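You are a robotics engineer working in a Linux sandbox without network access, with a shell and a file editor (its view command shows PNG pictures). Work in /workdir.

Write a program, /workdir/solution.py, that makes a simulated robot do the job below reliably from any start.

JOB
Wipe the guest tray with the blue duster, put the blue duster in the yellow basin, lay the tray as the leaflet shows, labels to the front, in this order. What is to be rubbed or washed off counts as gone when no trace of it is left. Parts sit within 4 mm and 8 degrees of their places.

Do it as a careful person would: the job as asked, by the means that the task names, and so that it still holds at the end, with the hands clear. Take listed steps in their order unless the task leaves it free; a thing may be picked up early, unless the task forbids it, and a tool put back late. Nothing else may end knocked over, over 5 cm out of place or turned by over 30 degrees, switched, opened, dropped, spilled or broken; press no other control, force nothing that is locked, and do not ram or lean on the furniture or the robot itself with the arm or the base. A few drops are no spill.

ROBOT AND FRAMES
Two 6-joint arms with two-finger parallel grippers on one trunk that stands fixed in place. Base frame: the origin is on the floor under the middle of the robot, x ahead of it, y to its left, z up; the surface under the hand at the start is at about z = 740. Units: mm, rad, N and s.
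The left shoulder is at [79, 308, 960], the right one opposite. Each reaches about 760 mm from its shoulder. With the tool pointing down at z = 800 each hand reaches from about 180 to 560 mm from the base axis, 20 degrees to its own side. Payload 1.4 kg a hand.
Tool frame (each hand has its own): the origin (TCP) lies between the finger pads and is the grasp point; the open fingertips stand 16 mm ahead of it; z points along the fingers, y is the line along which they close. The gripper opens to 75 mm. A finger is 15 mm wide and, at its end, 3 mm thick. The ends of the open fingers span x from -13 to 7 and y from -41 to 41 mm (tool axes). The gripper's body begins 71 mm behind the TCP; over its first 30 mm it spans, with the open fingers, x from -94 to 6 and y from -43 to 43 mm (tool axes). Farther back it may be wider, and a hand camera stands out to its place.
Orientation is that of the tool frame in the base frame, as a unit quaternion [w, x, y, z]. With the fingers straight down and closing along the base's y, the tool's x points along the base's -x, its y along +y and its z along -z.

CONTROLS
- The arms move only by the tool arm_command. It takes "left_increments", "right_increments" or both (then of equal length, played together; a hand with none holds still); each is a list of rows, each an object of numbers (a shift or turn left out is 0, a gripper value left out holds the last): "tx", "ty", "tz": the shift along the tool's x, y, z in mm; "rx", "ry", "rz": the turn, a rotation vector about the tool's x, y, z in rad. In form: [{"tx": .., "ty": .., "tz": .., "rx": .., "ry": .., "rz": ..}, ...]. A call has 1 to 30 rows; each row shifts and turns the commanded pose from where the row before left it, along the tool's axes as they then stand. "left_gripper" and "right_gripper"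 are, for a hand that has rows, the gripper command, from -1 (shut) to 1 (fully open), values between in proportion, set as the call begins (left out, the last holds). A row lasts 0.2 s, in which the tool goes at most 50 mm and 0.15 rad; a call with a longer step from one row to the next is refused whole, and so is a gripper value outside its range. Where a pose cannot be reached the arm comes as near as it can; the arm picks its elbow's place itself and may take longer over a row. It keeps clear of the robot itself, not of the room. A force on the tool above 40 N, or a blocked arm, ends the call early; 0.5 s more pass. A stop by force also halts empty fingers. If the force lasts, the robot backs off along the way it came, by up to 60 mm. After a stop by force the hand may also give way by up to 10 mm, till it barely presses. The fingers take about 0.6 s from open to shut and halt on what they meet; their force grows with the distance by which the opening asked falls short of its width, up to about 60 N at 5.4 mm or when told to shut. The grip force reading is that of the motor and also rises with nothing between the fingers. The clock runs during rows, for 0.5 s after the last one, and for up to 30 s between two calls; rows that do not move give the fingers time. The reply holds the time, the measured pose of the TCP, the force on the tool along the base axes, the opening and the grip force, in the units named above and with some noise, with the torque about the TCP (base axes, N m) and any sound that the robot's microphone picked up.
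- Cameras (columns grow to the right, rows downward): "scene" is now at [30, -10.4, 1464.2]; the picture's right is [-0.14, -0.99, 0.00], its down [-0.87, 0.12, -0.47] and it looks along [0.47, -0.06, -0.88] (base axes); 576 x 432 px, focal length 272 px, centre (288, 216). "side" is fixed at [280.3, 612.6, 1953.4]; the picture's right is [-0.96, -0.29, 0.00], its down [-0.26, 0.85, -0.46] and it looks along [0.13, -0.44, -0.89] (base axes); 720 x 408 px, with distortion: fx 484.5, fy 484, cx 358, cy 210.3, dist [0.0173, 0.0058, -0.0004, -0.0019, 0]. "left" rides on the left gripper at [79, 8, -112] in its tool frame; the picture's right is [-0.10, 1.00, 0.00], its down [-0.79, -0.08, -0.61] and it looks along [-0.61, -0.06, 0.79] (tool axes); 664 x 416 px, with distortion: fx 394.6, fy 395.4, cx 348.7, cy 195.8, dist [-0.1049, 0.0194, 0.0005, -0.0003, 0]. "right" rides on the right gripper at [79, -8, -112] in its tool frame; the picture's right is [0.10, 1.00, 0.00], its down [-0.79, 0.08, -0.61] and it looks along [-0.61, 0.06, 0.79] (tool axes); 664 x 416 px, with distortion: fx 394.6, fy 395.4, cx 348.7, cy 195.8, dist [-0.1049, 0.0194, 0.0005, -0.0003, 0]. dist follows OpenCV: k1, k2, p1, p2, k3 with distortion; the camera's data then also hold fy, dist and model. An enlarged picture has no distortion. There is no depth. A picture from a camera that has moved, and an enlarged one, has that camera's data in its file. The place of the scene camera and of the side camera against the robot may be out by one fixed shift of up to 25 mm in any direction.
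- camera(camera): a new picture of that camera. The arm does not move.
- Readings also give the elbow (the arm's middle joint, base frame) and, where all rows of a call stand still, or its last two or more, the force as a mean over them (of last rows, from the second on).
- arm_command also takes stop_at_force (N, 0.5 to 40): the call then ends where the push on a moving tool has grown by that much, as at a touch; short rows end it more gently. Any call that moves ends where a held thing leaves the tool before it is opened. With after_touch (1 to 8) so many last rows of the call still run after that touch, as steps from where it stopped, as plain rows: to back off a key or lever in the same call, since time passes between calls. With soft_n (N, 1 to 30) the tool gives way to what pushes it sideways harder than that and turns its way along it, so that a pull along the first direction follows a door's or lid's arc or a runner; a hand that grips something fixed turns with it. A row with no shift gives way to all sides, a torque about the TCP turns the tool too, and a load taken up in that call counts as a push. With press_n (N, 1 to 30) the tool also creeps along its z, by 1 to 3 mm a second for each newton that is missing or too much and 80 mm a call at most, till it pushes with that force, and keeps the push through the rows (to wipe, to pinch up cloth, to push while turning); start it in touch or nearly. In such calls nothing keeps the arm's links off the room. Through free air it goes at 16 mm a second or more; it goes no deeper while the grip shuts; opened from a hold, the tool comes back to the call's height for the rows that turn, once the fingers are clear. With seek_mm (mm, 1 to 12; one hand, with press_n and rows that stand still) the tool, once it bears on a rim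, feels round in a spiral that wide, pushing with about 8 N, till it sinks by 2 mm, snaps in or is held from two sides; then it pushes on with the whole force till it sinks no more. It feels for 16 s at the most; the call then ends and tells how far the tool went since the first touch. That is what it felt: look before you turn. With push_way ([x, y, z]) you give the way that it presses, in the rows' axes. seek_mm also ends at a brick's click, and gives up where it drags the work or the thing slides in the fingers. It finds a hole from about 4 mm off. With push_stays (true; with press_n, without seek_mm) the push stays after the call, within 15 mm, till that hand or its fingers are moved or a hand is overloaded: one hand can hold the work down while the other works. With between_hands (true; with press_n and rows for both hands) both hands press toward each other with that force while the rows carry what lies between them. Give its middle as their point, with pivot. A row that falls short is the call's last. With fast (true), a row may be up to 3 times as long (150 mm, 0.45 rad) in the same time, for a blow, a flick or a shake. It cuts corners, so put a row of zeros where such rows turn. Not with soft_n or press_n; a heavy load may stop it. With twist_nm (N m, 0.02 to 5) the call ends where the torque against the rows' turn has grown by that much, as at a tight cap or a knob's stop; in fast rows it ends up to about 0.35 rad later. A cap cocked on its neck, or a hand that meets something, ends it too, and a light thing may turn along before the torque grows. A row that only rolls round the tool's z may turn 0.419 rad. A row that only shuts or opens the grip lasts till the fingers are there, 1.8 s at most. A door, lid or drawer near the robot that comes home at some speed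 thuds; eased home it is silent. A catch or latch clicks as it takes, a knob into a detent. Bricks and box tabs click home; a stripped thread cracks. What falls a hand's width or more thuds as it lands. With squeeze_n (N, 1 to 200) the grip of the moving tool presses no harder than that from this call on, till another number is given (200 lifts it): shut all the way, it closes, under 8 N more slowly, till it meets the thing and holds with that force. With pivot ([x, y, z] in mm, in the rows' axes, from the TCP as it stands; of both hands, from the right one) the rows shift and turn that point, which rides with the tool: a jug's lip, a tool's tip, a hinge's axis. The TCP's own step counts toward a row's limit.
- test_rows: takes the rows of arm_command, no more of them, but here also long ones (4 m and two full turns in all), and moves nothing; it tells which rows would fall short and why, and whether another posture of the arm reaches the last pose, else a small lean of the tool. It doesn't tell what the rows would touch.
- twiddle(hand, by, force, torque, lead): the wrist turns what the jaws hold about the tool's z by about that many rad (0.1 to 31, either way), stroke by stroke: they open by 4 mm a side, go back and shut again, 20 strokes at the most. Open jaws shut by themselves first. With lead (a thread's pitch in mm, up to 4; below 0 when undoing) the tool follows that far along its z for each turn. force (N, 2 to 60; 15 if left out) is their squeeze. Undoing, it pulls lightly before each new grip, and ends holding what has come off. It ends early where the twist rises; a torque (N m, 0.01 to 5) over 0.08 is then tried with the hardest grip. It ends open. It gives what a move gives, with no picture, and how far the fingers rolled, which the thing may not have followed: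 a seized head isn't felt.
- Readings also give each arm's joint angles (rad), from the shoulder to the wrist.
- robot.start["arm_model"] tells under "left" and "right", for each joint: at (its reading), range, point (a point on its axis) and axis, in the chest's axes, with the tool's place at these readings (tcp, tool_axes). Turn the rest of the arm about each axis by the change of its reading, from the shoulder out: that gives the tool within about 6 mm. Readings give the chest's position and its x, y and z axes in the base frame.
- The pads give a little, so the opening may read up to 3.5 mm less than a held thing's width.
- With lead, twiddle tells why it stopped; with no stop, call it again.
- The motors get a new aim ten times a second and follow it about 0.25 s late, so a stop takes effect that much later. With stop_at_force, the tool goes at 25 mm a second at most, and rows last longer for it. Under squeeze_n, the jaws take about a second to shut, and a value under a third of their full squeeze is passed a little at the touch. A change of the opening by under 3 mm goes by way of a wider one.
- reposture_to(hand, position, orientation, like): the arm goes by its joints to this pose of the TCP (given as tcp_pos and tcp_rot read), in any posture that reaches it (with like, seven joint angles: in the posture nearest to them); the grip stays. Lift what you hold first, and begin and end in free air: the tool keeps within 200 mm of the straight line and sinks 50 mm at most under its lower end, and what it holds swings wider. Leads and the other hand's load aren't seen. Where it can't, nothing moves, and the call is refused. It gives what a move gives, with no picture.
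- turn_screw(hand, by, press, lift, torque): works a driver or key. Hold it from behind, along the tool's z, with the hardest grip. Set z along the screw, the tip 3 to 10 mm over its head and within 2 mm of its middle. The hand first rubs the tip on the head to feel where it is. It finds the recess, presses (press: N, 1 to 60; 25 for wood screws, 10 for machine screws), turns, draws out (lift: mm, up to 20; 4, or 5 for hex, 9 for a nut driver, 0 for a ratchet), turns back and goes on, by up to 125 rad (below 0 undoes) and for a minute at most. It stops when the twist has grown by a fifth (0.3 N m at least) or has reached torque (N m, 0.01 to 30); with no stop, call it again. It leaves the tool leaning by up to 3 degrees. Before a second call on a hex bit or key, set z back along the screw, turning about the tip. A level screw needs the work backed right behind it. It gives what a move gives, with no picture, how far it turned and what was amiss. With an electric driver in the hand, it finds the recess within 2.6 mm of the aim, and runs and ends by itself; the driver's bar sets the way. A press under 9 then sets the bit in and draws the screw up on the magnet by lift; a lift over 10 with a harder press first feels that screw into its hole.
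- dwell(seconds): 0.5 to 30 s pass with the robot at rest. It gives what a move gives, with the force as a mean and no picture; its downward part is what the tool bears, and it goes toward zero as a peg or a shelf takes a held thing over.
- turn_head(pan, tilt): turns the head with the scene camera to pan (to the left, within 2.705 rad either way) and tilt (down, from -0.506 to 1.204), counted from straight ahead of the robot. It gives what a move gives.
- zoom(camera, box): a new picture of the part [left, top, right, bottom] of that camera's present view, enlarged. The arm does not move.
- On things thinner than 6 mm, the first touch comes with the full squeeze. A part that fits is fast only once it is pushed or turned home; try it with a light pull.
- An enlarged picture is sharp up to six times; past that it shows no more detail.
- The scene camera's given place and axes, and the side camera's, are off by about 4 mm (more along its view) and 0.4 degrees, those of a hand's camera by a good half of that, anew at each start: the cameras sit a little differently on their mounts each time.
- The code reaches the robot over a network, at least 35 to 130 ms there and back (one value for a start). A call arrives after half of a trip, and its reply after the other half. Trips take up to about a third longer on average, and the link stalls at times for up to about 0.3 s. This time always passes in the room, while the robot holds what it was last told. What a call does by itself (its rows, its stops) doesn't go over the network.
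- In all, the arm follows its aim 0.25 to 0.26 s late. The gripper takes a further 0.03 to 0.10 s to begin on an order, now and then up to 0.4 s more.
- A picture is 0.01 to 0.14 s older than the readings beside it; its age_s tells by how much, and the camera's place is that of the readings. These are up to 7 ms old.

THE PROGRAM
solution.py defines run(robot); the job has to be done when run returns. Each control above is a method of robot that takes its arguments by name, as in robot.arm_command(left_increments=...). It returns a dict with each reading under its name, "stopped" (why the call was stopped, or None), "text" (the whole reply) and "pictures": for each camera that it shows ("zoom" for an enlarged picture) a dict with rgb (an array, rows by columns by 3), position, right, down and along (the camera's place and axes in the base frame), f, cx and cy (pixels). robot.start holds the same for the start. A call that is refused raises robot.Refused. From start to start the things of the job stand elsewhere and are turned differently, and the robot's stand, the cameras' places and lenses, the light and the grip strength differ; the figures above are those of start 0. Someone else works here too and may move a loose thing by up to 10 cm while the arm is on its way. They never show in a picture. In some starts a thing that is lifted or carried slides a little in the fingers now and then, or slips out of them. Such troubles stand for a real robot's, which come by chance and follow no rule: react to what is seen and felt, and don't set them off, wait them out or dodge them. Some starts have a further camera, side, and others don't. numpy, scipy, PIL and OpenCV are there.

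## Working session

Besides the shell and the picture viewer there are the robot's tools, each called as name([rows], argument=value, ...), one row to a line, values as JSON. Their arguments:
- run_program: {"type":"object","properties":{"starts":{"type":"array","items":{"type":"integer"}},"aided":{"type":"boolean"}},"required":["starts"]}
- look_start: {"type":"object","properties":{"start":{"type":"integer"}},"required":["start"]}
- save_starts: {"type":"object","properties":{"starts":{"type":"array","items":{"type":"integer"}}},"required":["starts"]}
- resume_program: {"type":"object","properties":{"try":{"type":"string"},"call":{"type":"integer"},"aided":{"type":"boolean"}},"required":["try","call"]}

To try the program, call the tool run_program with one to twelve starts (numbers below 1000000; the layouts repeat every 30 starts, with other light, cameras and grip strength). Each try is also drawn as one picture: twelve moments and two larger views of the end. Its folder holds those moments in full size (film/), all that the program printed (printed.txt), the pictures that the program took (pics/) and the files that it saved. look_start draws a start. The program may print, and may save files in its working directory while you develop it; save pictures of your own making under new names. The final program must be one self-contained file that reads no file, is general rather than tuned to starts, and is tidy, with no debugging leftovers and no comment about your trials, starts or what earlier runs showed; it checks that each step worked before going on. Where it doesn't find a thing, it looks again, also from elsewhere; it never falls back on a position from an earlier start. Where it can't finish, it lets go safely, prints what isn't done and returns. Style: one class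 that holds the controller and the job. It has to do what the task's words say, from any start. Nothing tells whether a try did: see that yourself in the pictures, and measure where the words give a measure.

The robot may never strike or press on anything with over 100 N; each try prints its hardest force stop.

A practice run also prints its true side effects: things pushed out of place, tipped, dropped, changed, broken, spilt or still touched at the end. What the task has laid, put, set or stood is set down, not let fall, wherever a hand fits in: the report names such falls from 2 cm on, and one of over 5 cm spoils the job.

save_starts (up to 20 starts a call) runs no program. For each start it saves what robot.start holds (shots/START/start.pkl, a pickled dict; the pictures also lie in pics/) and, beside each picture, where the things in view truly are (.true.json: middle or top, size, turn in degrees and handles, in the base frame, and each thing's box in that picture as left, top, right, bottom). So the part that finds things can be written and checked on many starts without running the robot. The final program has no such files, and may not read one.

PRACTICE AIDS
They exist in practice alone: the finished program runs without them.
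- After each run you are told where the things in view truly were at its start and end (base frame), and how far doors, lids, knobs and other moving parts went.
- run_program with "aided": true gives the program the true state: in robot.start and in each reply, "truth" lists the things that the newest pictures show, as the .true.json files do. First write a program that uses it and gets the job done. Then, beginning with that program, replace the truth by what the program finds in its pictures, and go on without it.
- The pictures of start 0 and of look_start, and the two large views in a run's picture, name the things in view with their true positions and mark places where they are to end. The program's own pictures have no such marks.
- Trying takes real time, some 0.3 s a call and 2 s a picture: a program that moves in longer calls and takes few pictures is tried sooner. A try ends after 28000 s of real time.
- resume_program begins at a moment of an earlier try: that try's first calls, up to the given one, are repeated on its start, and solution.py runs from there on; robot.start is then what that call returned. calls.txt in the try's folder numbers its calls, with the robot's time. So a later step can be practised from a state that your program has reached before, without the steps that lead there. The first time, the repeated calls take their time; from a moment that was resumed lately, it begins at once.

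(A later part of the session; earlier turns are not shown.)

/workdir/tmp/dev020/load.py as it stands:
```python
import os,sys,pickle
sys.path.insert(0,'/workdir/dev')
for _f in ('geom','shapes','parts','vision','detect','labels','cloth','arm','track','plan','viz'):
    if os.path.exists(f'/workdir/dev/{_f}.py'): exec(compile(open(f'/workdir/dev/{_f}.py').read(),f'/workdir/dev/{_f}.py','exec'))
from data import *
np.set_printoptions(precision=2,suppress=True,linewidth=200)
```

```bash
cd /workdir; cat dev/detect.py; cat tmp/sim.py tmp/reg.py; cat dev/debug.py
```

```text
# ---------------------------------------------------------------- finding things

SEARCH_AREA = ((130, 900), (-750, 900))


def level_grid(area, step, z):
    (x0, x1), (y0, y1) = area
    x, y = np.meshgrid(np.arange(x0, x1, step), np.arange(y0, y1, step), indexing="ij")
    return np.stack([x, y, np.full(x.shape, z)], -1)


def table_colour(view, screens=()):
    """The commonest colour in the middle of the table, where nothing stands on it or hides it."""
    places = level_grid(((230, 740), (-520, 680)), 8, TABLE).reshape(-1, 3)
    pixels = project(view, places)[0]
    shown = in_frame(view, pixels) & unobstructed(view.T[:3, 3], places, np.zeros(len(places)), screens)
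    for thing in screens:
        if thing.shape is TRAY or thing.shape is BASIN:
            shown &= distance(places, thing.shape.solids[1], thing.T) > 20
    colours = sample(view.smooth, pixels[None, shown if shown.sum() > 50 else slice(None)])[0]
    typical = np.median(colours, 0)
    for reach in (0.3, 0.2, 0.15):
        misses = np.abs(np.log((colours + 4) / (typical + 4))).max(1)
        typical = np.median(colours[misses <= max(reach, misses.min())], 0)
    return typical


def colour_maps(view, screens=()):
    """For each known colour, how likely each pixel has it; the maps are half the picture's size."""
    logs = np.log((cv2.pyrDown(view.rgb) + 4) / (table_colour(view, screens) + 4)).astype(np.float32)
    red, blue, light = logs[..., 0] - logs[..., 1], logs[..., 2] - logs[..., 1], logs[..., 1]
    maps = {}
    for name, (r, b, level, level_spread) in COLOURS.items():
        size, angle = float(np.hypot(r, b)), np.arctan2(b, r)
        c, s = float(np.cos(angle)), float(np.sin(angle))
        along, across = 0.018 + 0.2 * size, 0.018 + 0.07 * size
        miss = (((c * red + s * blue - size) / along) ** 2 + ((c * blue - s * red) / across) ** 2
                + ((light - level) / level_spread) ** 2)
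        maps[name] = (1 + miss / 8) ** -5.5 / (along * across * level_spread)
    total = sum(maps.values()) + 0.5
    return {name: likelihood / total for name, likelihood in maps.items()}


def silhouette(view, thing, scale=1.0):
    pixels = project(view, apply(thing.T, thing.shape.skin[:, :3]))[0]
    return cv2.convexHull(np.rint(pixels * scale).astype(np.int32))


def unclaimed(view, maps, sought, things):
    """The map of a thing's colour, made undecided where others stand and on areas too large for it."""
    likelihood = maps[sought.colour]
    size = int(1.1 * sought.shape.radius * view.f / (view.T[2, 3] - TABLE))
    taken = np.uint8(cv2.morphologyEx(cv2.blur(likelihood, (5, 5)), cv2.MORPH_OPEN, np.ones((size, size))) > 0.3)
    covered = np.zeros_like(taken)
    for thing in things:
        if thing.shape is not TRAY:
            alike = sought.colour in (thing.colour, "white", "slate")
            cv2.fillConvexPoly(taken if alike else covered, silhouette(view, thing, 0.5), 1)
    likelihood = np.maximum(likelihood, covered * np.float32(0.3))
    return np.where(cv2.dilate(taken, np.ones((3, 3))), np.float32(0.3), likelihood)


def probe(view, image, places, offsets):
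    """The values of a half-size map at each offset from each place."""
    a, b = (np.float32(v @ view.T[:3, :3]) for v in (places - view.T[:3, 3], offsets))
    scale = np.float32(view.f / 2) / (a[:, 2:] + b[:, 2])
    columns, rows = ((a[:, k, None] + b[:, k]) * scale + np.float32(view.centre[k] / 2) for k in (0, 1))
    return np.concatenate([cv2.remap(image, columns[k:k + 30000], rows[k:k + 30000], cv2.INTER_LINEAR)
                           for k in range(0, len(places), 30000)])


def colour_scores(view, likelihood, shape, rest, places, yaws):
    """For places and turns: how much more of its colour a shape would cover than lie beside it."""
    skin = shape.skin[shape.tinted & (shape.skin[:, 3:] @ rest[2, :3] > -0.5)]
    skin = skin[np.linspace(0, len(skin) - 1, min(len(skin), 71)).astype(int)]
    footprint = apply(rest, shape.skin[:, :3])
    outward = rz(np.arange(16) * np.pi / 8 + 0.13)[:, :, 0]
    beside = (footprint[(footprint @ outward.T).argmax(0)] + 9 * outward) * [1, 1, 0]
    beside = np.r_[beside, (beside + np.roll(beside, 1, 0)) / 2]
    outward = np.r_[outward, unit(outward + np.roll(outward, 1, 0))]
    beside, outward = np.r_[beside, beside + footprint[:, 2].max() * UP], np.r_[outward, -outward] + 0.1 * UP
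    sight = np.float32(unit(view.T[:3, 3] - places))

    def mean(points, normals):
        facing = np.clip(sight @ np.float32(normals.T), -0.04, 0.25) + np.float32(0.041)
        return dot(probe(view, likelihood, places, points), facing) / facing.sum(1)

    return np.array([mean(apply(T @ rest, skin[:, :3]), skin[:, 3:] @ (T @ rest)[:3, :3].T)
                     - 0.7 * mean(apply(T, beside), apply(T, outward)) for T in pose(rz(yaws))]).T


def best_poses(scores, places, yaws, apart, period, count, least):
    """The highest scoring level poses that differ from each other."""
    found = []
    while len(found) < count and scores.max() > least:
        i, j = np.unravel_index(scores.argmax(), scores.shape)
        found.append(flat(*places[i], yaws[j]))
        close = np.linalg.norm(places - places[i], axis=1) < apart
        scores[np.ix_(close, np.abs(wrap(yaws - yaws[j], period)) < 0.45)] = least
    return found


def propose(view, likelihood, shape, rest, area, count):
    """The most promising poses of a shape that lies in this way."""
    step = np.clip(shape.radius / 20, 3.5, 10)
    places = level_grid(area, step, TABLE).reshape(-1, 3)
    size = int((0.7 if shape is BASIN else 0.3) * shape.radius * view.f / (view.T[2, 3] - TABLE)) + 1
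    near = cv2.dilate(cv2.blur(likelihood, (5, 5)), np.ones((size, size)))
    places = places[probe(view, near, places, apply(rest, shape.middle[None]))[:, 0] > 0.5]
    if not len(places):
        return []
    turns = shape.turns if abs(rest[2, 2]) > 0.9 else ONE_WAY
    yaws = np.zeros(1) if turns == ROUND else np.arange(0, 2 * np.pi / turns - 0.01, np.pi / 24)
    rough = colour_scores(view, likelihood, shape, rest, places, yaws[::6]).max(1)
    places = places[np.argsort(-rough)[:700]]
    scores = colour_scores(view, likelihood, shape, rest, places, yaws)
    return [T @ rest for T in best_poses(scores, places, yaws, 3.5 * step, 2 * np.pi / turns, count, 0.2)]


def fit_level(view, thing, screens, shift):
    """Fits a thing that may only have slid and turned on what it stands on."""
    x, y, turn = level_spread(thing, shift)
    return fit(view, [thing], screens, middle_of(thing), spread(x, y, 0.01, 1e-4, 1e-4, turn))


def outweighs(result, rival, shape, margin):
    """Whether a fit has clearly more edges found than its rival, beyond those that chance would give."""
    gain = sum(sign * each.count * (each.support - 0.5 * shape.crisp) for sign, each in ((1, result), (-1, rival)))
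    return gain > margin * max(result.count, rival.count)


def refit(view, thing, screens, shift):
    """A level fit. A holder with a row of like holes is also tried further along its length."""
    best = fit_level(view, thing, screens, shift)
    others = [screen for screen in screens if screen is not thing]
    doubtful = (thing.shape is STAND or thing.shape is RACK) and best.count > 25 and best.support < 0.85
    for slide in (-60, -45, -30, -15, 15, 30, 45, 60) if doubtful else ():
        trial = Record(shape=thing.shape, T=thing.T @ flat(slide, 0, 0))
        result = fit_level(view, trial, others, 4.0)
        if outweighs(result, best, thing.shape, 0.03):
            best, result.motion = result, result.motion @ trial.T @ inv(thing.T)
    return best


def overlap(a, b):
    """Whether two things would stand in one another."""
    if np.linalg.norm(middle_of(a) - middle_of(b)) > a.shape.radius + b.shape.radius:
        return False
    for p, q in ((a, b), (b, a)):
        points = apply(p.T, np.r_[p.shape.skin[:, :3], (p.shape.skin[:, :3] + p.shape.middle) / 2])
        if any(distance(points, body, q.T).min() < -3 for body in q.shape.solids):
            return True
    return np.linalg.norm(middle_of(a) - middle_of(b)) < 8


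def support_level(place, known):
    """The height of the table, or of the floor of the tray or the basin, at this place."""
    for thing in known:
        if thing.shape is TRAY or thing.shape is BASIN:
            body = thing.shape.solids[0]
            if (np.abs(apply(inv(thing.T), place)[:2]) < [body.length / 2, body.width / 2]).all():
                return thing.T[2, 3] + thing.shape.floor
    return TABLE


def candidates(view, maps, thing, known, rests, area, count):
    """Poses that a thing may have, each with a measure of how well the picture bears it out."""
    likelihood = unclaimed(view, maps, thing, known)
    found = []
    for rest in rests:
        for T in propose(view, likelihood, thing.shape, rest, area, count):
            trial = Record(shape=thing.shape, colour=thing.colour, T=T)
            trial.T[2, 3] += support_level(middle_of(trial), known) - TABLE
            result = fit_level(view, trial, known + view.blinds, 4 + thing.shape.radius / 60)
            trial.T = result.motion @ trial.T
            turn = trial.T @ inv(rest)
            tint = colour_scores(view, likelihood, thing.shape, rest, turn[None, :3, 3],
                                 np.array([heading(turn)]))[0, 0]
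            shown = result.count / len(contour(thing.shape, trial.T, view.T[:3, 3])[0])
            trial.merit = result.support / thing.shape.crisp * min(0.65 + 0.5 * tint, 1) * min(0.4 + shown, 1)
            found.append(trial)
    return found


def find(view, maps, missing, known, tumbled=False, area=SEARCH_AREA):
    """Gives those of the missing things that the picture shows their poses; the clearest go first."""
    missing, known = list(missing), list(known)
    for least, count in ((0.9, 3), (0.8, 5), (0.65, 7)):
        found = []
        for kind in {(id(thing.shape), thing.colour): thing for thing in missing}.values():
            alike = sum(thing.shape is kind.shape and thing.colour == kind.colour for thing in missing)
            rests = kind.shape.rests if tumbled else kind.shape.rests[:1]
            found += candidates(view, maps, kind, known, rests, area, count * alike)
        for trial in sorted(found, key=lambda trial: -trial.merit):
            takers = [thing for thing in missing if thing.shape is trial.shape and thing.colour == trial.colour]
            if (takers and trial.merit > least and not any(overlap(trial, other) for other in known)
                    and sum(np.linalg.norm(place - middle_of(trial)) < 15 for place in takers[0].missed_at) < 2):
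                takers[0].T, takers[0].doubt = trial.T, 2.5
                missing = [thing for thing in missing if thing is not takers[0]]
                known.append(takers[0])


def find_tray(view, maps, tray):
    """Finds the tray and corrects the camera's height and lean, so that it lies on the table."""
    mask = cv2.morphologyEx(cv2.medianBlur(maps["tray"], 3), cv2.MORPH_CLOSE, np.ones((13, 13)))
    mask = np.dstack([100 + 100 * cv2.pyrUp(mask)] * 3)
    masked = Record(rgb=mask, smooth=mask, T=view.T, f=view.f, centre=view.centre)
    eye, trials = view.T[:3, 3], []
    for T in propose(view, maps["tray"], TRAY, np.eye(4), SEARCH_AREA, 2):
        points, outward = TRAY.edges[:, :3], TRAY.edges[:, 6:9]
        averted = (dot(outward, points) > 0) & (dot(outward, unit(apply(inv(T), eye) - points)) < 0.1)
        rim = Record(edges=TRAY.edges[averted], wall=TRAY.wall, screens=[])
        depth = np.outer(*[np.r_[unit(T[:3, 3] - eye), 0, 0, 0]] * 2)
        trial = Record(T=T)
        for picture, trial.shape, prior in (
                (masked, rim, spread(10, 10, 5, 0.001, 0.001, 0.06) + 25 ** 2 * depth),
                (masked, rim, spread(4, 4, 3, 0.004, 0.004, 0.01) + 12 ** 2 * depth),
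                (view, TRAY, spread(1, 1, 1, 0.007, 0.007, 0.003) + 5 ** 2 * depth)):
            result = fit(picture, [trial], [PLATE], trial.T[:3, 3], prior)
            trial.T, trial.support = result.motion @ trial.T, result.support
        trials.append(trial)
    best = max(trials, key=lambda trial: trial.support, default=None)
    if best and best.support > 0.7 * TRAY.crisp:
        lean = twist(np.r_[0, 0, 0, np.cross(best.T[:3, 2], UP)], eye)
        level = lean @ best.T
        view.T = shifted(lean @ view.T, (TABLE - level[2, 3]) * UP)
        away = level[:2, 1] @ level[:2, 3] > 0
        tray.T = flat(*level[:2, 3], TABLE, heading(level) + (0 if away else np.pi))


def find_leaflet(view, leaflet):
    """Finds the leaflet by its margin, which is brighter than what lies around it."""
    light = np.log(cv2.pyrDown(view.smooth).min(-1) + 10)
    points, outward = LEAFLET.edges[::2, :3], LEAFLET.edges[::2, 6:9]

    def contrast(places, R, chosen):
        inner, outer = (probe(view, light, places, (points + d * outward)[chosen] @ R.T) for d in (-4, 5))
        return np.tanh((inner - outer) / 0.15).mean(1)

    places = level_grid(SEARCH_AREA, 4, TABLE).reshape(-1, 3)
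    rough = contrast(places, rz(-np.pi / 2), np.abs(points[:, 0]) < 45)
    places = places[np.argsort(-rough)[:2500]]
    yaws = np.arange(-0.5, 0.5, 0.02) - np.pi / 2
    scores = np.array([contrast(places, R, slice(None)) for R in rz(yaws)]).T
    for T in best_poses(scores, places, yaws, 20, 2 * np.pi, 3, 0.3):
        trial = Record(shape=LEAFLET, T=T)
        result = fit_level(view, trial, [PLATE], 4.0)
        if result.support > 0.6 * LEAFLET.crisp:
            leaflet.T = result.motion @ T
            return
from views import *
def arms_at(m=None,side=None):
    st=pickle.load(open('/workdir/shots/0/start.pkl','rb')); A=[make_arm(n,st) for n in SIDES]
    for a in A:
        a.q=PARKED*[a.side,1,1,1,1,1]
        if m is not None and a.name==side: a.q=m['q']; a.gap=m['gap']
    return A
def world(run,s,k):
    f=glob.glob(f'/workdir/runs/{run}_start{s}/v{k:03d}*.jpg')[0]; v,W,m,st=load_view(f)
    m2=pickle.load(open(sorted(glob.glob(f'/workdir/runs/{run}_start{s}/v002*.pkl'))[0],'rb'))
    O=[apply(T,W[n].shape.skin[:,:3]) for n,T in m2['things'].items() if T is not None and n!='leaflet']
    return v,W,m,st,ConvexHull(np.vstack(O)[:,:2]).equations,arms_at(m,os.path.basename(f).split('_')[1])
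def fmt(v): return None if v is None else f"<{v.kind} {v.arm.name} cost {v.cost:.1f} w{v.width:.0f} op{v.opening:.0f}/{v.release:.0f} drop {v.drop} tilt{np.degrees(np.arccos(np.clip(-v.tool[2, 2], -1, 1))):.0f} q{readings_for(v.arm,v.tool).round(2)} to {v.target[:3, 3].round()}>"
from views import *
from det import NAME
def tp(t): return np.array(t.get('centre',t.get('top')),float)
def series(run,s):
    """file, meta, true middles and yaws in the program's frame"""
    F=sorted(glob.glob(f'/workdir/runs/{run}_start{s}/v*.pkl')); M=[pickle.load(open(f,'rb')) for f in F]; W=make_things(); X=None
    for f,m in zip(F,M):
        tr={NAME[k]:v for k,v in m.get('truth',{}).items() if k in NAME}
        if X is None:
            if m['things']['tray'] is None or 'tray' not in tr or m['things']['soap'] is None and m['things']['shampoo'] is None: continue
            P=[(apply(m['things'][n],W[n].shape.middle)[:2],tp(t)[:2]) for n,t in tr.items() if n in W and m['things'][n] is not None and n!='basin']
            A,B=(np.array([p[k] for p in P])@[1,1j] for k in (0,1)); ok=np.abs(A-B-np.median((A-B).real)-1j*np.median((A-B).imag))<10; A,B=A[ok],B[ok]
            z=((A-A.mean())*np.conj(B-B.mean())).sum(); z/=abs(z); E=m['things']['tray'][:2,3]@[1,1j]; c=E-z*(tp(tr['tray'])[:2]@[1,1j]); c=(c+A.mean()-z*B.mean())/2
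            X=flat(c.real,c.imag,0,np.angle(z))
        true={}
        for n,t in tr.items():
            p=apply(X,tp(t)); names=[k for k in W if k==n or n in('coaster','glass') and k.endswith(n)]
            pos=lambda k:m['tool']@m['grip'] if m.get('held')==k else m['things'][k]
            names=[k for k in names if pos(k) is not None]
            if names and n!='basin':
                k=min(names,key=lambda k:np.linalg.norm(apply(pos(k),W[k].shape.middle)-p))
                true[k]=Record(p=p,yaw=np.radians(t['yaw'])+heading(X),tilt=t.get('tilt',0),err=apply(pos(k),W[k].shape.middle)-p)
        yield f[:-3]+'jpg',m,true
STARTS=[0,1,5,6,7,13,14,15,16,17]
if __name__=='__main__':
    import collections
    D=collections.defaultdict(lambda:([],[])); H=[]
    for s in STARTS:
        for f,m,true in series('020',s):
            for n,c in m.get('clarity',{}).items():
                if n in true:
                    e=np.linalg.norm(true[n].err); k=n.split()[-1]+('*' if f.endswith(n.replace(' ','_')+'.jpg') else '')
                    if e<3: D[k][0].append(c)
                    elif e>7: D[k][1].append(c)
            if m.get('held') in true: H.append((s,os.path.basename(f)[:-4],true[m['held']].err))
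    for k,(a,b) in sorted(D.items()): print(k.ljust(13),len(a),np.percentile(a,[1,5,20,50]) if a else '',' wrong',len(b),np.percentile(b,[50,80,95]) if b else '')
    E=np.array([h[2] for h in H]); print(len(E),np.percentile(np.linalg.norm(E[:,:2],axis=1),[50,80,95]),np.percentile(E[:,2],[5,20,50,80,95]))
    for h in H:
        if 4<np.linalg.norm(h[2])<60: print(h[0],h[1],h[2].round(),end='; ')


# ---- development only
import pickle as _pickle
np.set_printoptions(precision=1, suppress=True, linewidth=200)
_count = [0]


def keep(view, name, things=None, **extra):
    _count[0] += 1
    f = f"v{_count[0]:03d}_{name}".replace(" ", "_")
    cv2.imwrite(f + ".jpg", view.rgb[:, :, ::-1].astype(np.uint8), [cv2.IMWRITE_JPEG_QUALITY, 96])
    _pickle.dump(dict(T=view.T, f=view.f, centre=view.centre,
                      things={n: t.T for n, t in (things or {}).items()}, **extra), open(f + ".pkl", "wb"))
    return f


_trace = open("trace.txt", "w", buffering=1)


def log(*words):
    print(*words, file=_trace)


class Late(BaseException):
    pass


_limit = 1800
_work = GuestTray.work


def _new_work(self):
    global _limit
    try:
        _work(self)
    except Late:
        print("LATE")
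    _limit = 0


GuestTray.work = _new_work


class Traced:
    """Logs every call."""
    def __init__(self, robot, job):
        self._robot, self._job, self.start, self.Refused, self.n, self.clock = robot, job, robot.start, robot.Refused, 0, 0
        self.truth, self.scene = {}, False

    def __getattr__(self, name):
        def call(**kw):
            r = getattr(self._robot, name)(**kw)
            self.n += 1
            if r.get("truth"):
                self.truth = {**(getattr(self, "truth", {}) if kw.get("camera") == "scene" and self.scene else {}), **{t["name"]: t for t in (r["truth"]["things"] if isinstance(r["truth"], dict) else r["truth"])}}
            self.scene = kw.get("camera") == "scene"
            if _limit and self.clock > _limit:
                raise Late()
            if "clock" in r:
                self.last, self.clock = r, r["clock"]
            if name in ("arm_command", "reposture_to"):
                arm = [a for a in self._job.arms if a.name + "_increments" in kw or kw.get("hand") == a.name][0]
                q = read_joints(r, arm.name)
                extra = [l for l in r["text"].split("\n") if not l.startswith(("left", "right", "clock", "chest", "head"))]
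                opts = {k: (len(v) if k.endswith("ments") else round(v, 2) if isinstance(v, float) else v) for k, v in kw.items() if k not in ("position", "orientation")}
                log(f"  #{self.n} {r['clock']:.1f}", name[:3], *[f"{k[:7]}={v}" for k, v in opts.items()], "tcp", np.array(r[arm.name + "_tcp_pos"]).round(),
                    "lag", ((solve_joints(arm.side, arm.command) - q) * 1000).round(), "F", r[arm.name + "_force"], "gap", r[arm.name + "_finger_gap"], r["stopped"] or "", *extra)
            return r
        return call


_init = GuestTray.__init__


def _traced_init(self, robot):
    _init(self, Traced(robot, self))


GuestTray.__init__ = _traced_init


def _fmt(v):
    if isinstance(v, Record):
        if hasattr(v, "kind"):
            return f"<{v.kind} {v.arm.name} cost {v.cost:.1f} w{v.width:.0f} op{v.opening:.0f}/{v.release:.0f} tilt{np.degrees(np.arccos(np.clip(-v.tool[2, 2], -1, 1))):.0f} to {v.target[:3, 3].round()}>"
        if hasattr(v, "support"):
            return f"<sup {v.support:.2f} n{v.count} {v.step[:3]} {(v.step[3:] * 1000).round()}>"
        return getattr(v, "name", "<>")
    if isinstance(v, list):
        return "[" + " ".join(_fmt(x) for x in v) + "]"
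    if isinstance(v, float):
        return f"{v:.1f}"
    return "" if callable(v) or isinstance(v, np.ndarray) else str(v)


def _wrap(name, before=True):
    old = getattr(GuestTray, name)

    def new(self, *a, **k):
        if before:
            log(f"{name}(", *[_fmt(x) for x in a], ")")
        r = old(self, *a, **k)
        if r is not None and name != "survey" and not (name in ("sight", "inspect") and r):
            log(f" {name} ->", _fmt(r))
        return r
    setattr(GuestTray, name, new)


for _n in ("take", "put", "rub", "lay", "draw", "visit", "survey", "give_back", "follow_tray"):
    _wrap(_n)
_wrap("enter")
for _n in ("insert", "line_up", "fit_grip", "settle", "sight", "inspect", "hindrances"):
    _wrap(_n, False)
_look, _overview, _fit_level = GuestTray.look, GuestTray.overview, fit_level


def _new_look(self, arm, sought=None):
    before = {t.name: t.T for t in self.standing()}
    view = _look(self, arm, sought)
    f = keep(view, arm.name + "_" + (arm.held.name if arm.held else sought.name if sought else ""), self.things, tool=true_tool(arm), gap=arm.gap,
             held=arm.held and arm.held.name, grip=arm.grip, truth=self.robot.truth, q=arm.q, clarity=view.clarity, doubts={n: t.doubt for n, t in self.things.items()})
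    _last[0] = f
    notes = [f"{n}:{c:.2f}{(self.things[n].T - before[n])[:2, 3]}" for n, c in view.clarity.items()
             if c < 0.55 or sought and n == sought.name or np.linalg.norm((self.things[n].T - before[n])[:2, 3]) > 1.5]
    log("  look", f, _fmt(view.agreement), "" if view.agreement.placed else "UNPLACED", *notes, "DISTURBED" * self.disturbed)
    return view


_last = [None]
_fit_grip = GuestTray.fit_grip


def _new_fit_grip(self, arm, view):
    r = _fit_grip(self, arm, view)
    m = _pickle.load(open(_last[0] + ".pkl", "rb"))
    m["grip"] = arm.grip
    _pickle.dump(m, open(_last[0] + ".pkl", "wb"))
    return r


GuestTray.fit_grip = _new_fit_grip


def _new_overview(self, points=None):
    view = _overview(self, points)
    log("  overview", keep(view, "scene", self.things, truth=self.robot.truth))
    return view


def fit_level(view, thing, screens, shift):
    r = _fit_level(view, thing, screens, shift)
    if hasattr(thing, "name") and (view.f < 600 or r.support < 0.6 * thing.shape.crisp or np.linalg.norm(r.step[:3]) > 2):
        log("   fit", thing.name, _fmt(r))
    return r


GuestTray.look, GuestTray.overview = _new_look, _new_overview
_find_marks = find_marks


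def find_marks(*a):
    m = _find_marks(*a)
    print("marks", len(m), m[np.argsort(-m[:, 2])][:6] * [1, 1, 100] if len(m) < 40 else np.percentile(m[:, 2] * 100, [0, 10, 50, 90, 100]).round())
    return m



_forget, _read_label, _find, _lay = forget, read_label, find, GuestTray.lay


def forget(thing):
    if thing.T is not None:
        log("   FORGET", thing.name, thing.T[:3, 3].round())
    _forget(thing)


def read_label(view, thing, screens):
    _read_label(view, thing, screens)
    if thing.label is not None and view.f < 600:
        log("   label", thing.name, np.degrees(label_guess(thing)).round())


def find(view, maps, missing, known, *a):
    _find(view, maps, missing, known, *a)
    log("   find", *[f"{t.name}:" + ("-" if t.T is None else f"{t.T[:3, 3].round()}{'' if upright(t.T) else 'LYING'}") for t in missing])


def _new_lay(self, thing):
    try:
        _lay(self, thing)
    except Exception:
        import traceback
        print(traceback.format_exc()[-700:])
        log(traceback.format_exc())
        for arm in self.arms:
            if arm.held:
                self.give_back(arm)
    if thing.T is not None and self.ready(thing):
        m = inv(home_pose(thing)) @ thing.T
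        log(" LAID" if self.laid(thing) else " NOT LAID", thing.name, m[:3, 3], "due", (thing.T - due_pose(thing))[:2, 3], round(np.degrees(np.abs(wrap(label_turns(thing) - heading(m))).min()), 1))


GuestTray.lay = _new_lay
_finish = GuestTray.finish


def _new_finish(self):
    _finish(self)
    print(round(self.robot.clock), "s; tries", "".join(str(p.tries) for p in self.parts))
    _pickle.dump({n: (t.T, t.label) for n, t in self.things.items()}, open("end.pkl", "wb"))


GuestTray.finish = _new_finish
```

```bash
cd /workdir; cat tmp/tr.py; for s in 0 1 5 6 7 13 14 15 16 17; do echo "== $s $(tail -3 runs/020_start$s/printed.txt | cut -c1-200 | tr '\n' '|')"; grep -n "LAID.*cover" runs/020_start$s/trace.txt | head -8; done; grep -n "def rise_over" -A8 tmp/dev020/plan.py
```

```text
import re,sys
run,s=sys.argv[1:3]
a=int(sys.argv[3]) if len(sys.argv)>3 else 0
b=int(sys.argv[4]) if len(sys.argv)>4 else 10**9
L=open(f'/workdir/runs/{run}_start{s}/trace.txt').read().split('\n')
out=[];last=''
for i,l in enumerate(L,1):
    if not a<=i<=b: continue
    m=re.match(r'  look (v\d+)|  overview (v\d+)',l)
    if m: last=m.group(1) or m.group(2)
    t=None
    if l.startswith('lay('): t=f'\n{i} {l[5:-2].upper()}:'
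    elif l.startswith('take('): t='T['+re.sub(r'take\( [a-z ]+ <| to \[.*','',l).replace('cost ','c').replace('left','L').replace('right','R').replace('set aside','aside')+']'
    elif l.startswith('put('): t='P['+('lay' if '<lay' in l else 'aside')+']'
    elif 'take -> False' in l: t='Tx'+last
    elif 'enter -> False' in l: t='ex'
    elif 'enter -> True' in l: t='E'
    elif 'inspect -> False' in l: t='ix'+last
    elif 'sight -> False' in l: t='sx'+last
    elif l.startswith('survey'): t='S'
    elif l.startswith('visit'): t='V'
    elif 'FORGET' in l: t='F('+l.split('FORGET ')[1].split(' [')[0]+last+')'
    elif 'LYING' in l: t='LYING'+last
    elif 'LAID' in l: t=('NOT' if 'NOT' in l else 'OK')+re.sub(r'\s+',' ',l[l.index('['):]).replace('. ',' ')+last
    elif l.startswith('give_back'): t='GIVEBACK'
    elif 'left the' in l or 'slip' in l or 'thud' in l.lower(): t='<<'+l[-60:]+'>>'
    if t: out.append(t)
print(' '.join(out))
== 0 LATE|1808 s; tries 24112323113000000|Not done: laying the bottle stand, laying the conditioner, laying the shower gel, laying the shampoo, laying the body lotion, laying the soap, laying the back glass, laying the front glass, laying the|
== 1 marks 0 []|1440 s; tries 11212231112231311|Not done: laying the back coaster, laying the back glass|
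1209: LAID back cover [-0.3  1.7  0. ] due [10.3  5.9] 1.1
1245: LAID front cover [-0.  -0.1  0. ] due [-1.7  1.4] 0.0
== 5 marks 0 []|1356 s; tries 11212112112271211|Not done: laying the soap dish, laying the soap|
1319: LAID back cover [-0.4 -0.5  0. ] due [-0.   1.7] 0.0
1352: LAID front cover [ 0.1 -1.3  0. ] due [-0.  -0.6] 0.1
== 6 LATE|1810 s; tries 12411341537493100|Not done: laying the soap dish, laying the back coaster, laying the front coaster, laying the soap, laying the back glass, laying the front glass, laying the back cover, laying the front cover|
== 7 marks 0 []|1507 s; tries 11911221211921112|Not done: laying the soap dish, laying the front coaster, laying the body lotion, laying the soap, laying the front glass|
1092: LAID back cover [-0.3  0.7 -0. ] due [2.  1.3] 0.1
1204: NOT LAID front cover [228.2 282.1 -82.2] due [ 288.5 -220.3] 0.8
1244: LAID front cover [0.3 0.9 0. ] due [8.3 3.3] 0.2
== 13 marks 0 []|1720 s; tries 11319111111122010|Not done: laying the front coaster, laying the front glass, laying the front cover|
1166: LAID back cover [ 0.4 -0.7  0. ] due [-1.4 -0.9] 1.0
== 14 marks 0 []|1449 s; tries 11312221421292211|Not done: laying the soap dish, laying the soap|
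1220: LAID back cover [-0.5  0.1  0. ] due [0.5 1.7] 0.7
1305: LAID front cover [ 0.3 -0.5  0. ] due [-2.7 -0.2] 0.2
== 15 marks 0 []|1312 s; tries 21115122121211229|Not done: laying the front cover|
1011: NOT LAID back cover [359.3  65.9 -82.2] due [  74.8 -358.6] 1.0
1057: LAID back cover [ 0.3 -0.4  0. ] due [-0.8 -0.5] 0.0
1064: NOT LAID front cover [160.4 408.7 -82.2] due [ 411.9 -151.5] 1.0
1071: NOT LAID front cover [160.8 408.6 -82.2] due [ 411.8 -151.9] 1.0
1078: NOT LAID front cover [161.3 408.5 -82.2] due [ 411.7 -152.4] 1.0
1085: NOT LAID front cover [161.2 407.4 -82.2] due [ 410.6 -152.3] 1.0
1092: NOT LAID front cover [161.5 407.6 -82.2] due [ 410.8 -152.6] 1.0
1099: NOT LAID front cover [161.6 408.2 -82.2] due [ 411.4 -152.7] 1.0
== 16 LATE|1818 s; tries 18113111900000000|Not done: laying the bottle stand, laying the soap dish, laying the conditioner, laying the shower gel, laying the shampoo, laying the body lotion, laying the soap, laying the back glass, laying the f|
== 17 marks 0 []|1720 s; tries 21119122111121010|Not done: laying the front coaster, laying the front glass, laying the front cover|
1239: LAID back cover [0.6 0.2 0. ] due [ 2.8 -1.1] 1.1
83:def rise_over(T, shape, obstacles):
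84-    """How far a thing at T has to rise to be free of whatever it stands in."""
85-    probe_points = apply(T, shape.skin[:, :3])
86-    tops = [apply(other.T, other.shape.skin[:, :3])[:, 2].max() for other in obstacles
87-            if other.shape.floor and clearance(probe_points, 0.0, [other]) < 8]
88-    return max([lowest(shape, T)] + tops) - lowest(shape, T)
89-
90-
91-def pick_options(arm, thing, obstacles, shortfall=None):
```

```bash
cd /workdir; cat dev/ctl_wipe.py; cat dev/labels.py | sed -n 60,130p; grep -n "^def " dev/vision.py dev/geom.py dev/shapes.py dev/cloth.py dev/labels.py
```

```text
    # ------------------------------------------------------------ wiping

    def move_duster(self, arm, targets):
        """Lays the duster, which the arm holds, down at one of these poses."""
        move = best_place(arm, DUSTER, self.in_hand(arm), targets, self.obstacles(), False)
        if move:
            move.release = 55.0
            self.put(move)

    def fetch_duster(self, arm):
        """Gets the duster into this hand, by way of the tray if only the other arm reaches it."""
        other = self.arms[arm is self.arms[0]]
        for _ in range(8):
            if self.disturbed or self.missing([self.duster]):
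                self.survey()
            if arm.held:
                return True
            if other.held:
                spots = apply(self.tray.T, level_grid(((-90, 91), (-45, 46)), 15, TRAY.floor).reshape(-1, 3))
                spot = spots[np.maximum(radius_from(arm, spots), radius_from(other, spots)).argmin()]
                self.move_duster(other, flat(*spot, heading(self.tray.T) + np.arange(24) * np.pi / 12))
                self.disturbed = True
                continue
            for hand in (arm, other) if self.duster.T is not None else ():
                picks = pick_options(hand, self.duster, self.obstacles(self.duster))
                if picks.costs.min(initial=np.inf) < (3 if hand is arm else np.inf):
                    spins = np.abs(readings_for(hand, picks.tools)[:, 5])
                    self.take(self.duster, move_with(hand, picks, np.argmin(picks.costs + 0.2 * spins)))
                    break
        return False

    def rub(self, arm, patch, R):
        """Rubs over a patch of the tray with the duster, and tells whether that went through."""
        def tools(corners, press):
            return pose(R, apply(self.tray.T, np.c_[corners, np.full(len(corners), RUB_LEVEL - press)]))

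        corners = strokes(patch)
        if not self.travel(arm, readings_for(arm, tools(corners, -28)[0])):
            self.still_holds(arm)
            return False
        view = self.look(arm)
        if view.clarity.get("tray", 1.0) < 0.4 or np.linalg.norm(view.agreement.step[:3]) > 6:
            self.rise(arm)
            before = self.tray.T
            self.survey()
            if np.linalg.norm(between(before, self.tray.T)[:3]) > 3:
                return False
            self.travel(arm, readings_for(arm, tools(corners, -28)[0]))
        poses = np.vstack([tools(corners[:1], -28), tools(corners, RUB_PRESS)])
        legs = [reachable_part(arm, tool_line(a, b, 10.0, 0.1)) for a, b in zip(poses, poses[1:])]
        finished = self.follow(arm, legs, 120.0, free=False)
        return self.still_holds(arm) and finished

    def rub_all(self, patches):
        """Shares the patches out between the arms; the one nearer to the basin begins."""
        for patch in patches:
            corners = np.array([[x, y, RUB_LEVEL] for x in np.linspace(patch.low[0], patch.high[0], 4)
                                for y in np.linspace(patch.low[1], patch.high[1], 4)])
            patch.plans = [plan_rub(arm, apply(self.tray.T, corners), self.obstacles(self.duster)) for arm in self.arms]
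        first = int(nearest(self.arms, self.basin.T[:3, 3]) is self.arms[1])
        for patch in patches:
            patch.hand = first if patch.plans[first].cost < patch.plans[1 - first].cost + 0.7 else 1 - first
        for patch in sorted(patches, key=lambda patch: patch.hand != first):
            arm, plan = self.arms[patch.hand], patch.plans[patch.hand]
            for _ in range(3 if np.isfinite(plan.cost) else 0):
                if self.fetch_duster(arm) and self.rub(arm, patch, plan.R):
                    break

    def duster_in_basin(self):
        if self.duster.T is None or self.basin.T is None or any(arm.held is self.duster for arm in self.arms):
            return False
        return (np.abs(apply(inv(self.basin.T), self.duster.T[:3, 3])[:2]) < 25).all()

    def stow_duster(self):
        """Puts the duster in the basin, and tells whether the head sees it there."""
        for _ in range(5):
            arm = self.basin.T is not None and nearest(self.arms, self.basin.T[:3, 3])
            if arm and self.fetch_duster(arm) and self.basin.T is not None:
                self.move_duster(arm, self.basin.T @ flat(0, 0, BASIN.floor, np.arange(4) * np.pi / 2))
            self.survey()
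            if self.duster_in_basin():
                return True
        return False

    def marks(self):
        view = self.overview(apply(self.tray.T, TRAY.skin[:, :3]))
        return find_marks(view, self.tray, self.obstacles())

    def wipe(self):
        """Wipes the whole floor of the tray, then whatever still shows, and puts the duster away."""
        marks = self.marks()
        patches = [patch_around(np.array([x, y]), np.array([48.0, 46.0]), 1)
                   for x, y in ((90, -40), (90, 40), (0, 40), (0, -40), (-90, -40), (-90, 40))]
        patches += patches_for(marks[marks[:, 2] > 0.25])
        for _ in range(5):
            self.rub_all(patches)
            if not self.stow_duster():
                return False
            patches = patches_for(self.marks())
            if not patches:
                return True
        return False
    points = level_grid(np.c_[-face.half, face.half], 0.5, 0)
    logs, facing = seen_surface(view, thing, T @ face.frame, points, np.broadcast_to(UP, points.shape), screens)
    shown = cv2.erode(np.float32(facing > 0), np.ones((5, 5)))
    if shown.mean() < 0.3:
        return 0.0

    def detail(image):
        blurred = [cv2.GaussianBlur(np.float32(image * shown), (0, 0), size) / (cv2.GaussianBlur(shown, (0, 0), size) + 1e-4)
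                   for size in (1.2, 6)]
        return (blurred[0] - blurred[1]) * shown

    ink = sum((points[..., 0] > x0) & (points[..., 0] < x1) & (points[..., 1] > y0) & (points[..., 1] < y1)
              for x0, x1, y0, y1 in face.boxes) * (-1 if thing.colour == "white" and thing.shape is not SOAP else 1)
    seen, wanted = np.pad(detail(logs.mean(-1)), 4), detail(ink)
    match = cv2.matchTemplate(seen, wanted, cv2.TM_CCORR).max() / np.linalg.norm(wanted)
    likeness = match / np.sqrt((seen ** 2).sum() + 0.004 ** 2 * shown.sum())
    return 40 * (likeness - 0.3) * shown.mean() * min(2.5 * facing.max(), 1)


def read_label(view, thing, screens):
    """Adds what the picture shows of a thing's label to what is known, the older counting less."""
    if thing.shape is BOTTLE:
        scores = wrapper_scores(view, thing, screens)
    elif thing.shape.face:
        scores = np.array([[print_score(view, thing, thing.T @ flip @ pose(rz(angle)), screens)
                            for angle in label_angles(thing)] for flip in (np.eye(4), overturned(thing.shape))])
    else:
        return
    thing.label = scores + thing.label * (1 - min(np.ptp(scores) / 40, 0.3))


def settle_label(thing):
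    """Turns the pose of a standing box upside down if its label says so."""
    if thing.shape.face and thing.label[1].max() > thing.label[0].max() + 3:
        thing.T, thing.label = thing.T @ overturned(thing.shape), thing.label[::-1].copy()


def label_guess(thing):
    """The likeliest turn of the label about the thing's z, and its spread."""
    weights = np.exp(thing.label[0] - thing.label[0].max())
    mean = weights @ np.exp(1j * label_angles(thing)) / weights.sum()
    return np.angle(mean), np.sqrt(max(2 - 2 * abs(mean), 0))


def label_known(thing):
    return thing.label is None or label_guess(thing)[1] < (0.09 if thing.shape is BOTTLE else 0.4)


def label_turns(thing):
    """The turns from its home pose in which a thing would be as the leaflet shows, for all that is known."""
    if thing.label is not None and label_guess(thing)[1] < 1.0:
        return np.array([-label_guess(thing)[0]])
    return np.arange(thing.shape.turns) * 2 * np.pi / thing.shape.turns


def label_outlooks(thing):
    """Places, counted from a thing, from which a camera would learn most about its label."""
    if thing.shape is BOTTLE:
        ways = -rz(label_guess(thing)[0] + np.array([-1.1, 1.1]))[:, :, 1]
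    else:
        ways = np.outer([-1, 1], thing.shape.face.frame[:3, 2])
    return 170 * (ways @ thing.T[:3, :3].T + UP)


def forget(thing):
    """Gives up a thing's pose, and with it what was known of its label."""
    thing.last, thing.T = thing.T, None
    thing.label = np.zeros((2, 180)) if thing.shape is BOTTLE else np.zeros((2, 2)) if thing.shape.face else None
dev/vision.py:3:def make_view(picture, T):
dev/vision.py:10:def given_pose(picture):
dev/vision.py:14:def project(view, points):
dev/vision.py:20:def on_level(view, pixels, z):
dev/vision.py:28:def in_frame(view, pixels, margin=2):
dev/vision.py:33:def sample(image, pixels):
dev/vision.py:41:def hidden(eye, points, screen, T, margin):
dev/vision.py:54:def contour(shape, T, eye):
dev/vision.py:82:def unobstructed(eye, points, owners, things):
dev/vision.py:91:def visible_edges(view, things, screens):
dev/vision.py:106:def edge_profiles(view, edges, reach):
dev/vision.py:123:def edge_peaks(profiles):
dev/vision.py:133:def edge_rates(view, edges, pivot):
dev/vision.py:141:def reach_of(rates):
dev/vision.py:146:def search_step(strength, rates, rng):
dev/vision.py:169:def refine_step(strength, offset, rates, noise, width, gone, step):
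dev/vision.py:181:def level_spread(thing, shift):
dev/vision.py:187:def fit(view, things, screens, pivot, prior, loose=False):
dev/geom.py:16:def rot(vector):
dev/geom.py:20:def rotvec(R):
dev/geom.py:24:def about(axis, angle):
dev/geom.py:31:def rx(angle):
dev/geom.py:35:def ry(angle):
dev/geom.py:39:def rz(angle):
dev/geom.py:43:def pose(R=np.eye(3), p=(0, 0, 0)):
dev/geom.py:49:def flat(x, y, z, yaw=0.0):
dev/geom.py:53:def inv(T):
dev/geom.py:58:def squared(T):
dev/geom.py:63:def apply(T, points):
dev/geom.py:70:def shifted(T, shift):
dev/geom.py:74:def twist(step, pivot):
dev/geom.py:80:def between(A, B):
dev/geom.py:85:def heading(T):
dev/geom.py:89:def wrap(angle, period=2 * np.pi):
dev/geom.py:93:def unit(v):
dev/geom.py:97:def dot(a, b):
dev/geom.py:101:def spread(*deviations):
dev/shapes.py:5:def outline(length, width, corner, step=4.0):
dev/shapes.py:22:def brim(length, width, corner, z, facing=1, rounding=0.0, inward=False, x=0.0, step=4.0):
dev/shapes.py:31:def ring(diameter, z, **options):
dev/shapes.py:35:def posts(length, width, low, high, rounding=0.0):
dev/shapes.py:42:def block(length, width, height, rounding=0.0):
dev/shapes.py:48:def lathe(profile):
dev/shapes.py:58:def convex(points):
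dev/shapes.py:65:def box(x, y, z):
dev/shapes.py:69:def slab(length, width, height):
dev/shapes.py:73:def turned(profile):
dev/shapes.py:78:def solid(length, width, corner, low, high, wall=0.0, frame=np.eye(4)):
dev/shapes.py:83:def distance(points, body, T):
dev/shapes.py:95:def surface(body):
dev/cloth.py:10:def deep_blue(colours):
dev/cloth.py:15:def duster_share(view, duster):
dev/cloth.py:23:def find_duster(view, known):
dev/cloth.py:37:def find_marks(view, tray, known):
dev/cloth.py:50:def patch_around(middle, half, rounds):
dev/cloth.py:57:def patches_for(marks):
dev/cloth.py:67:def strokes(patch):
dev/labels.py:11:def label_angles(thing):
dev/labels.py:15:def overturned(shape):
dev/labels.py:19:def seen_surface(view, thing, T, points, normals, screens):
dev/labels.py:31:def wrapper_scores(view, thing, screens):
dev/labels.py:57:def print_score(view, thing, T, screens):
dev/labels.py:79:def read_label(view, thing, screens):
dev/labels.py:91:def settle_label(thing):
dev/labels.py:97:def label_guess(thing):
dev/labels.py:104:def label_known(thing):
dev/labels.py:108:def label_turns(thing):
dev/labels.py:115:def label_outlooks(thing):
dev/labels.py:124:def forget(thing):
```

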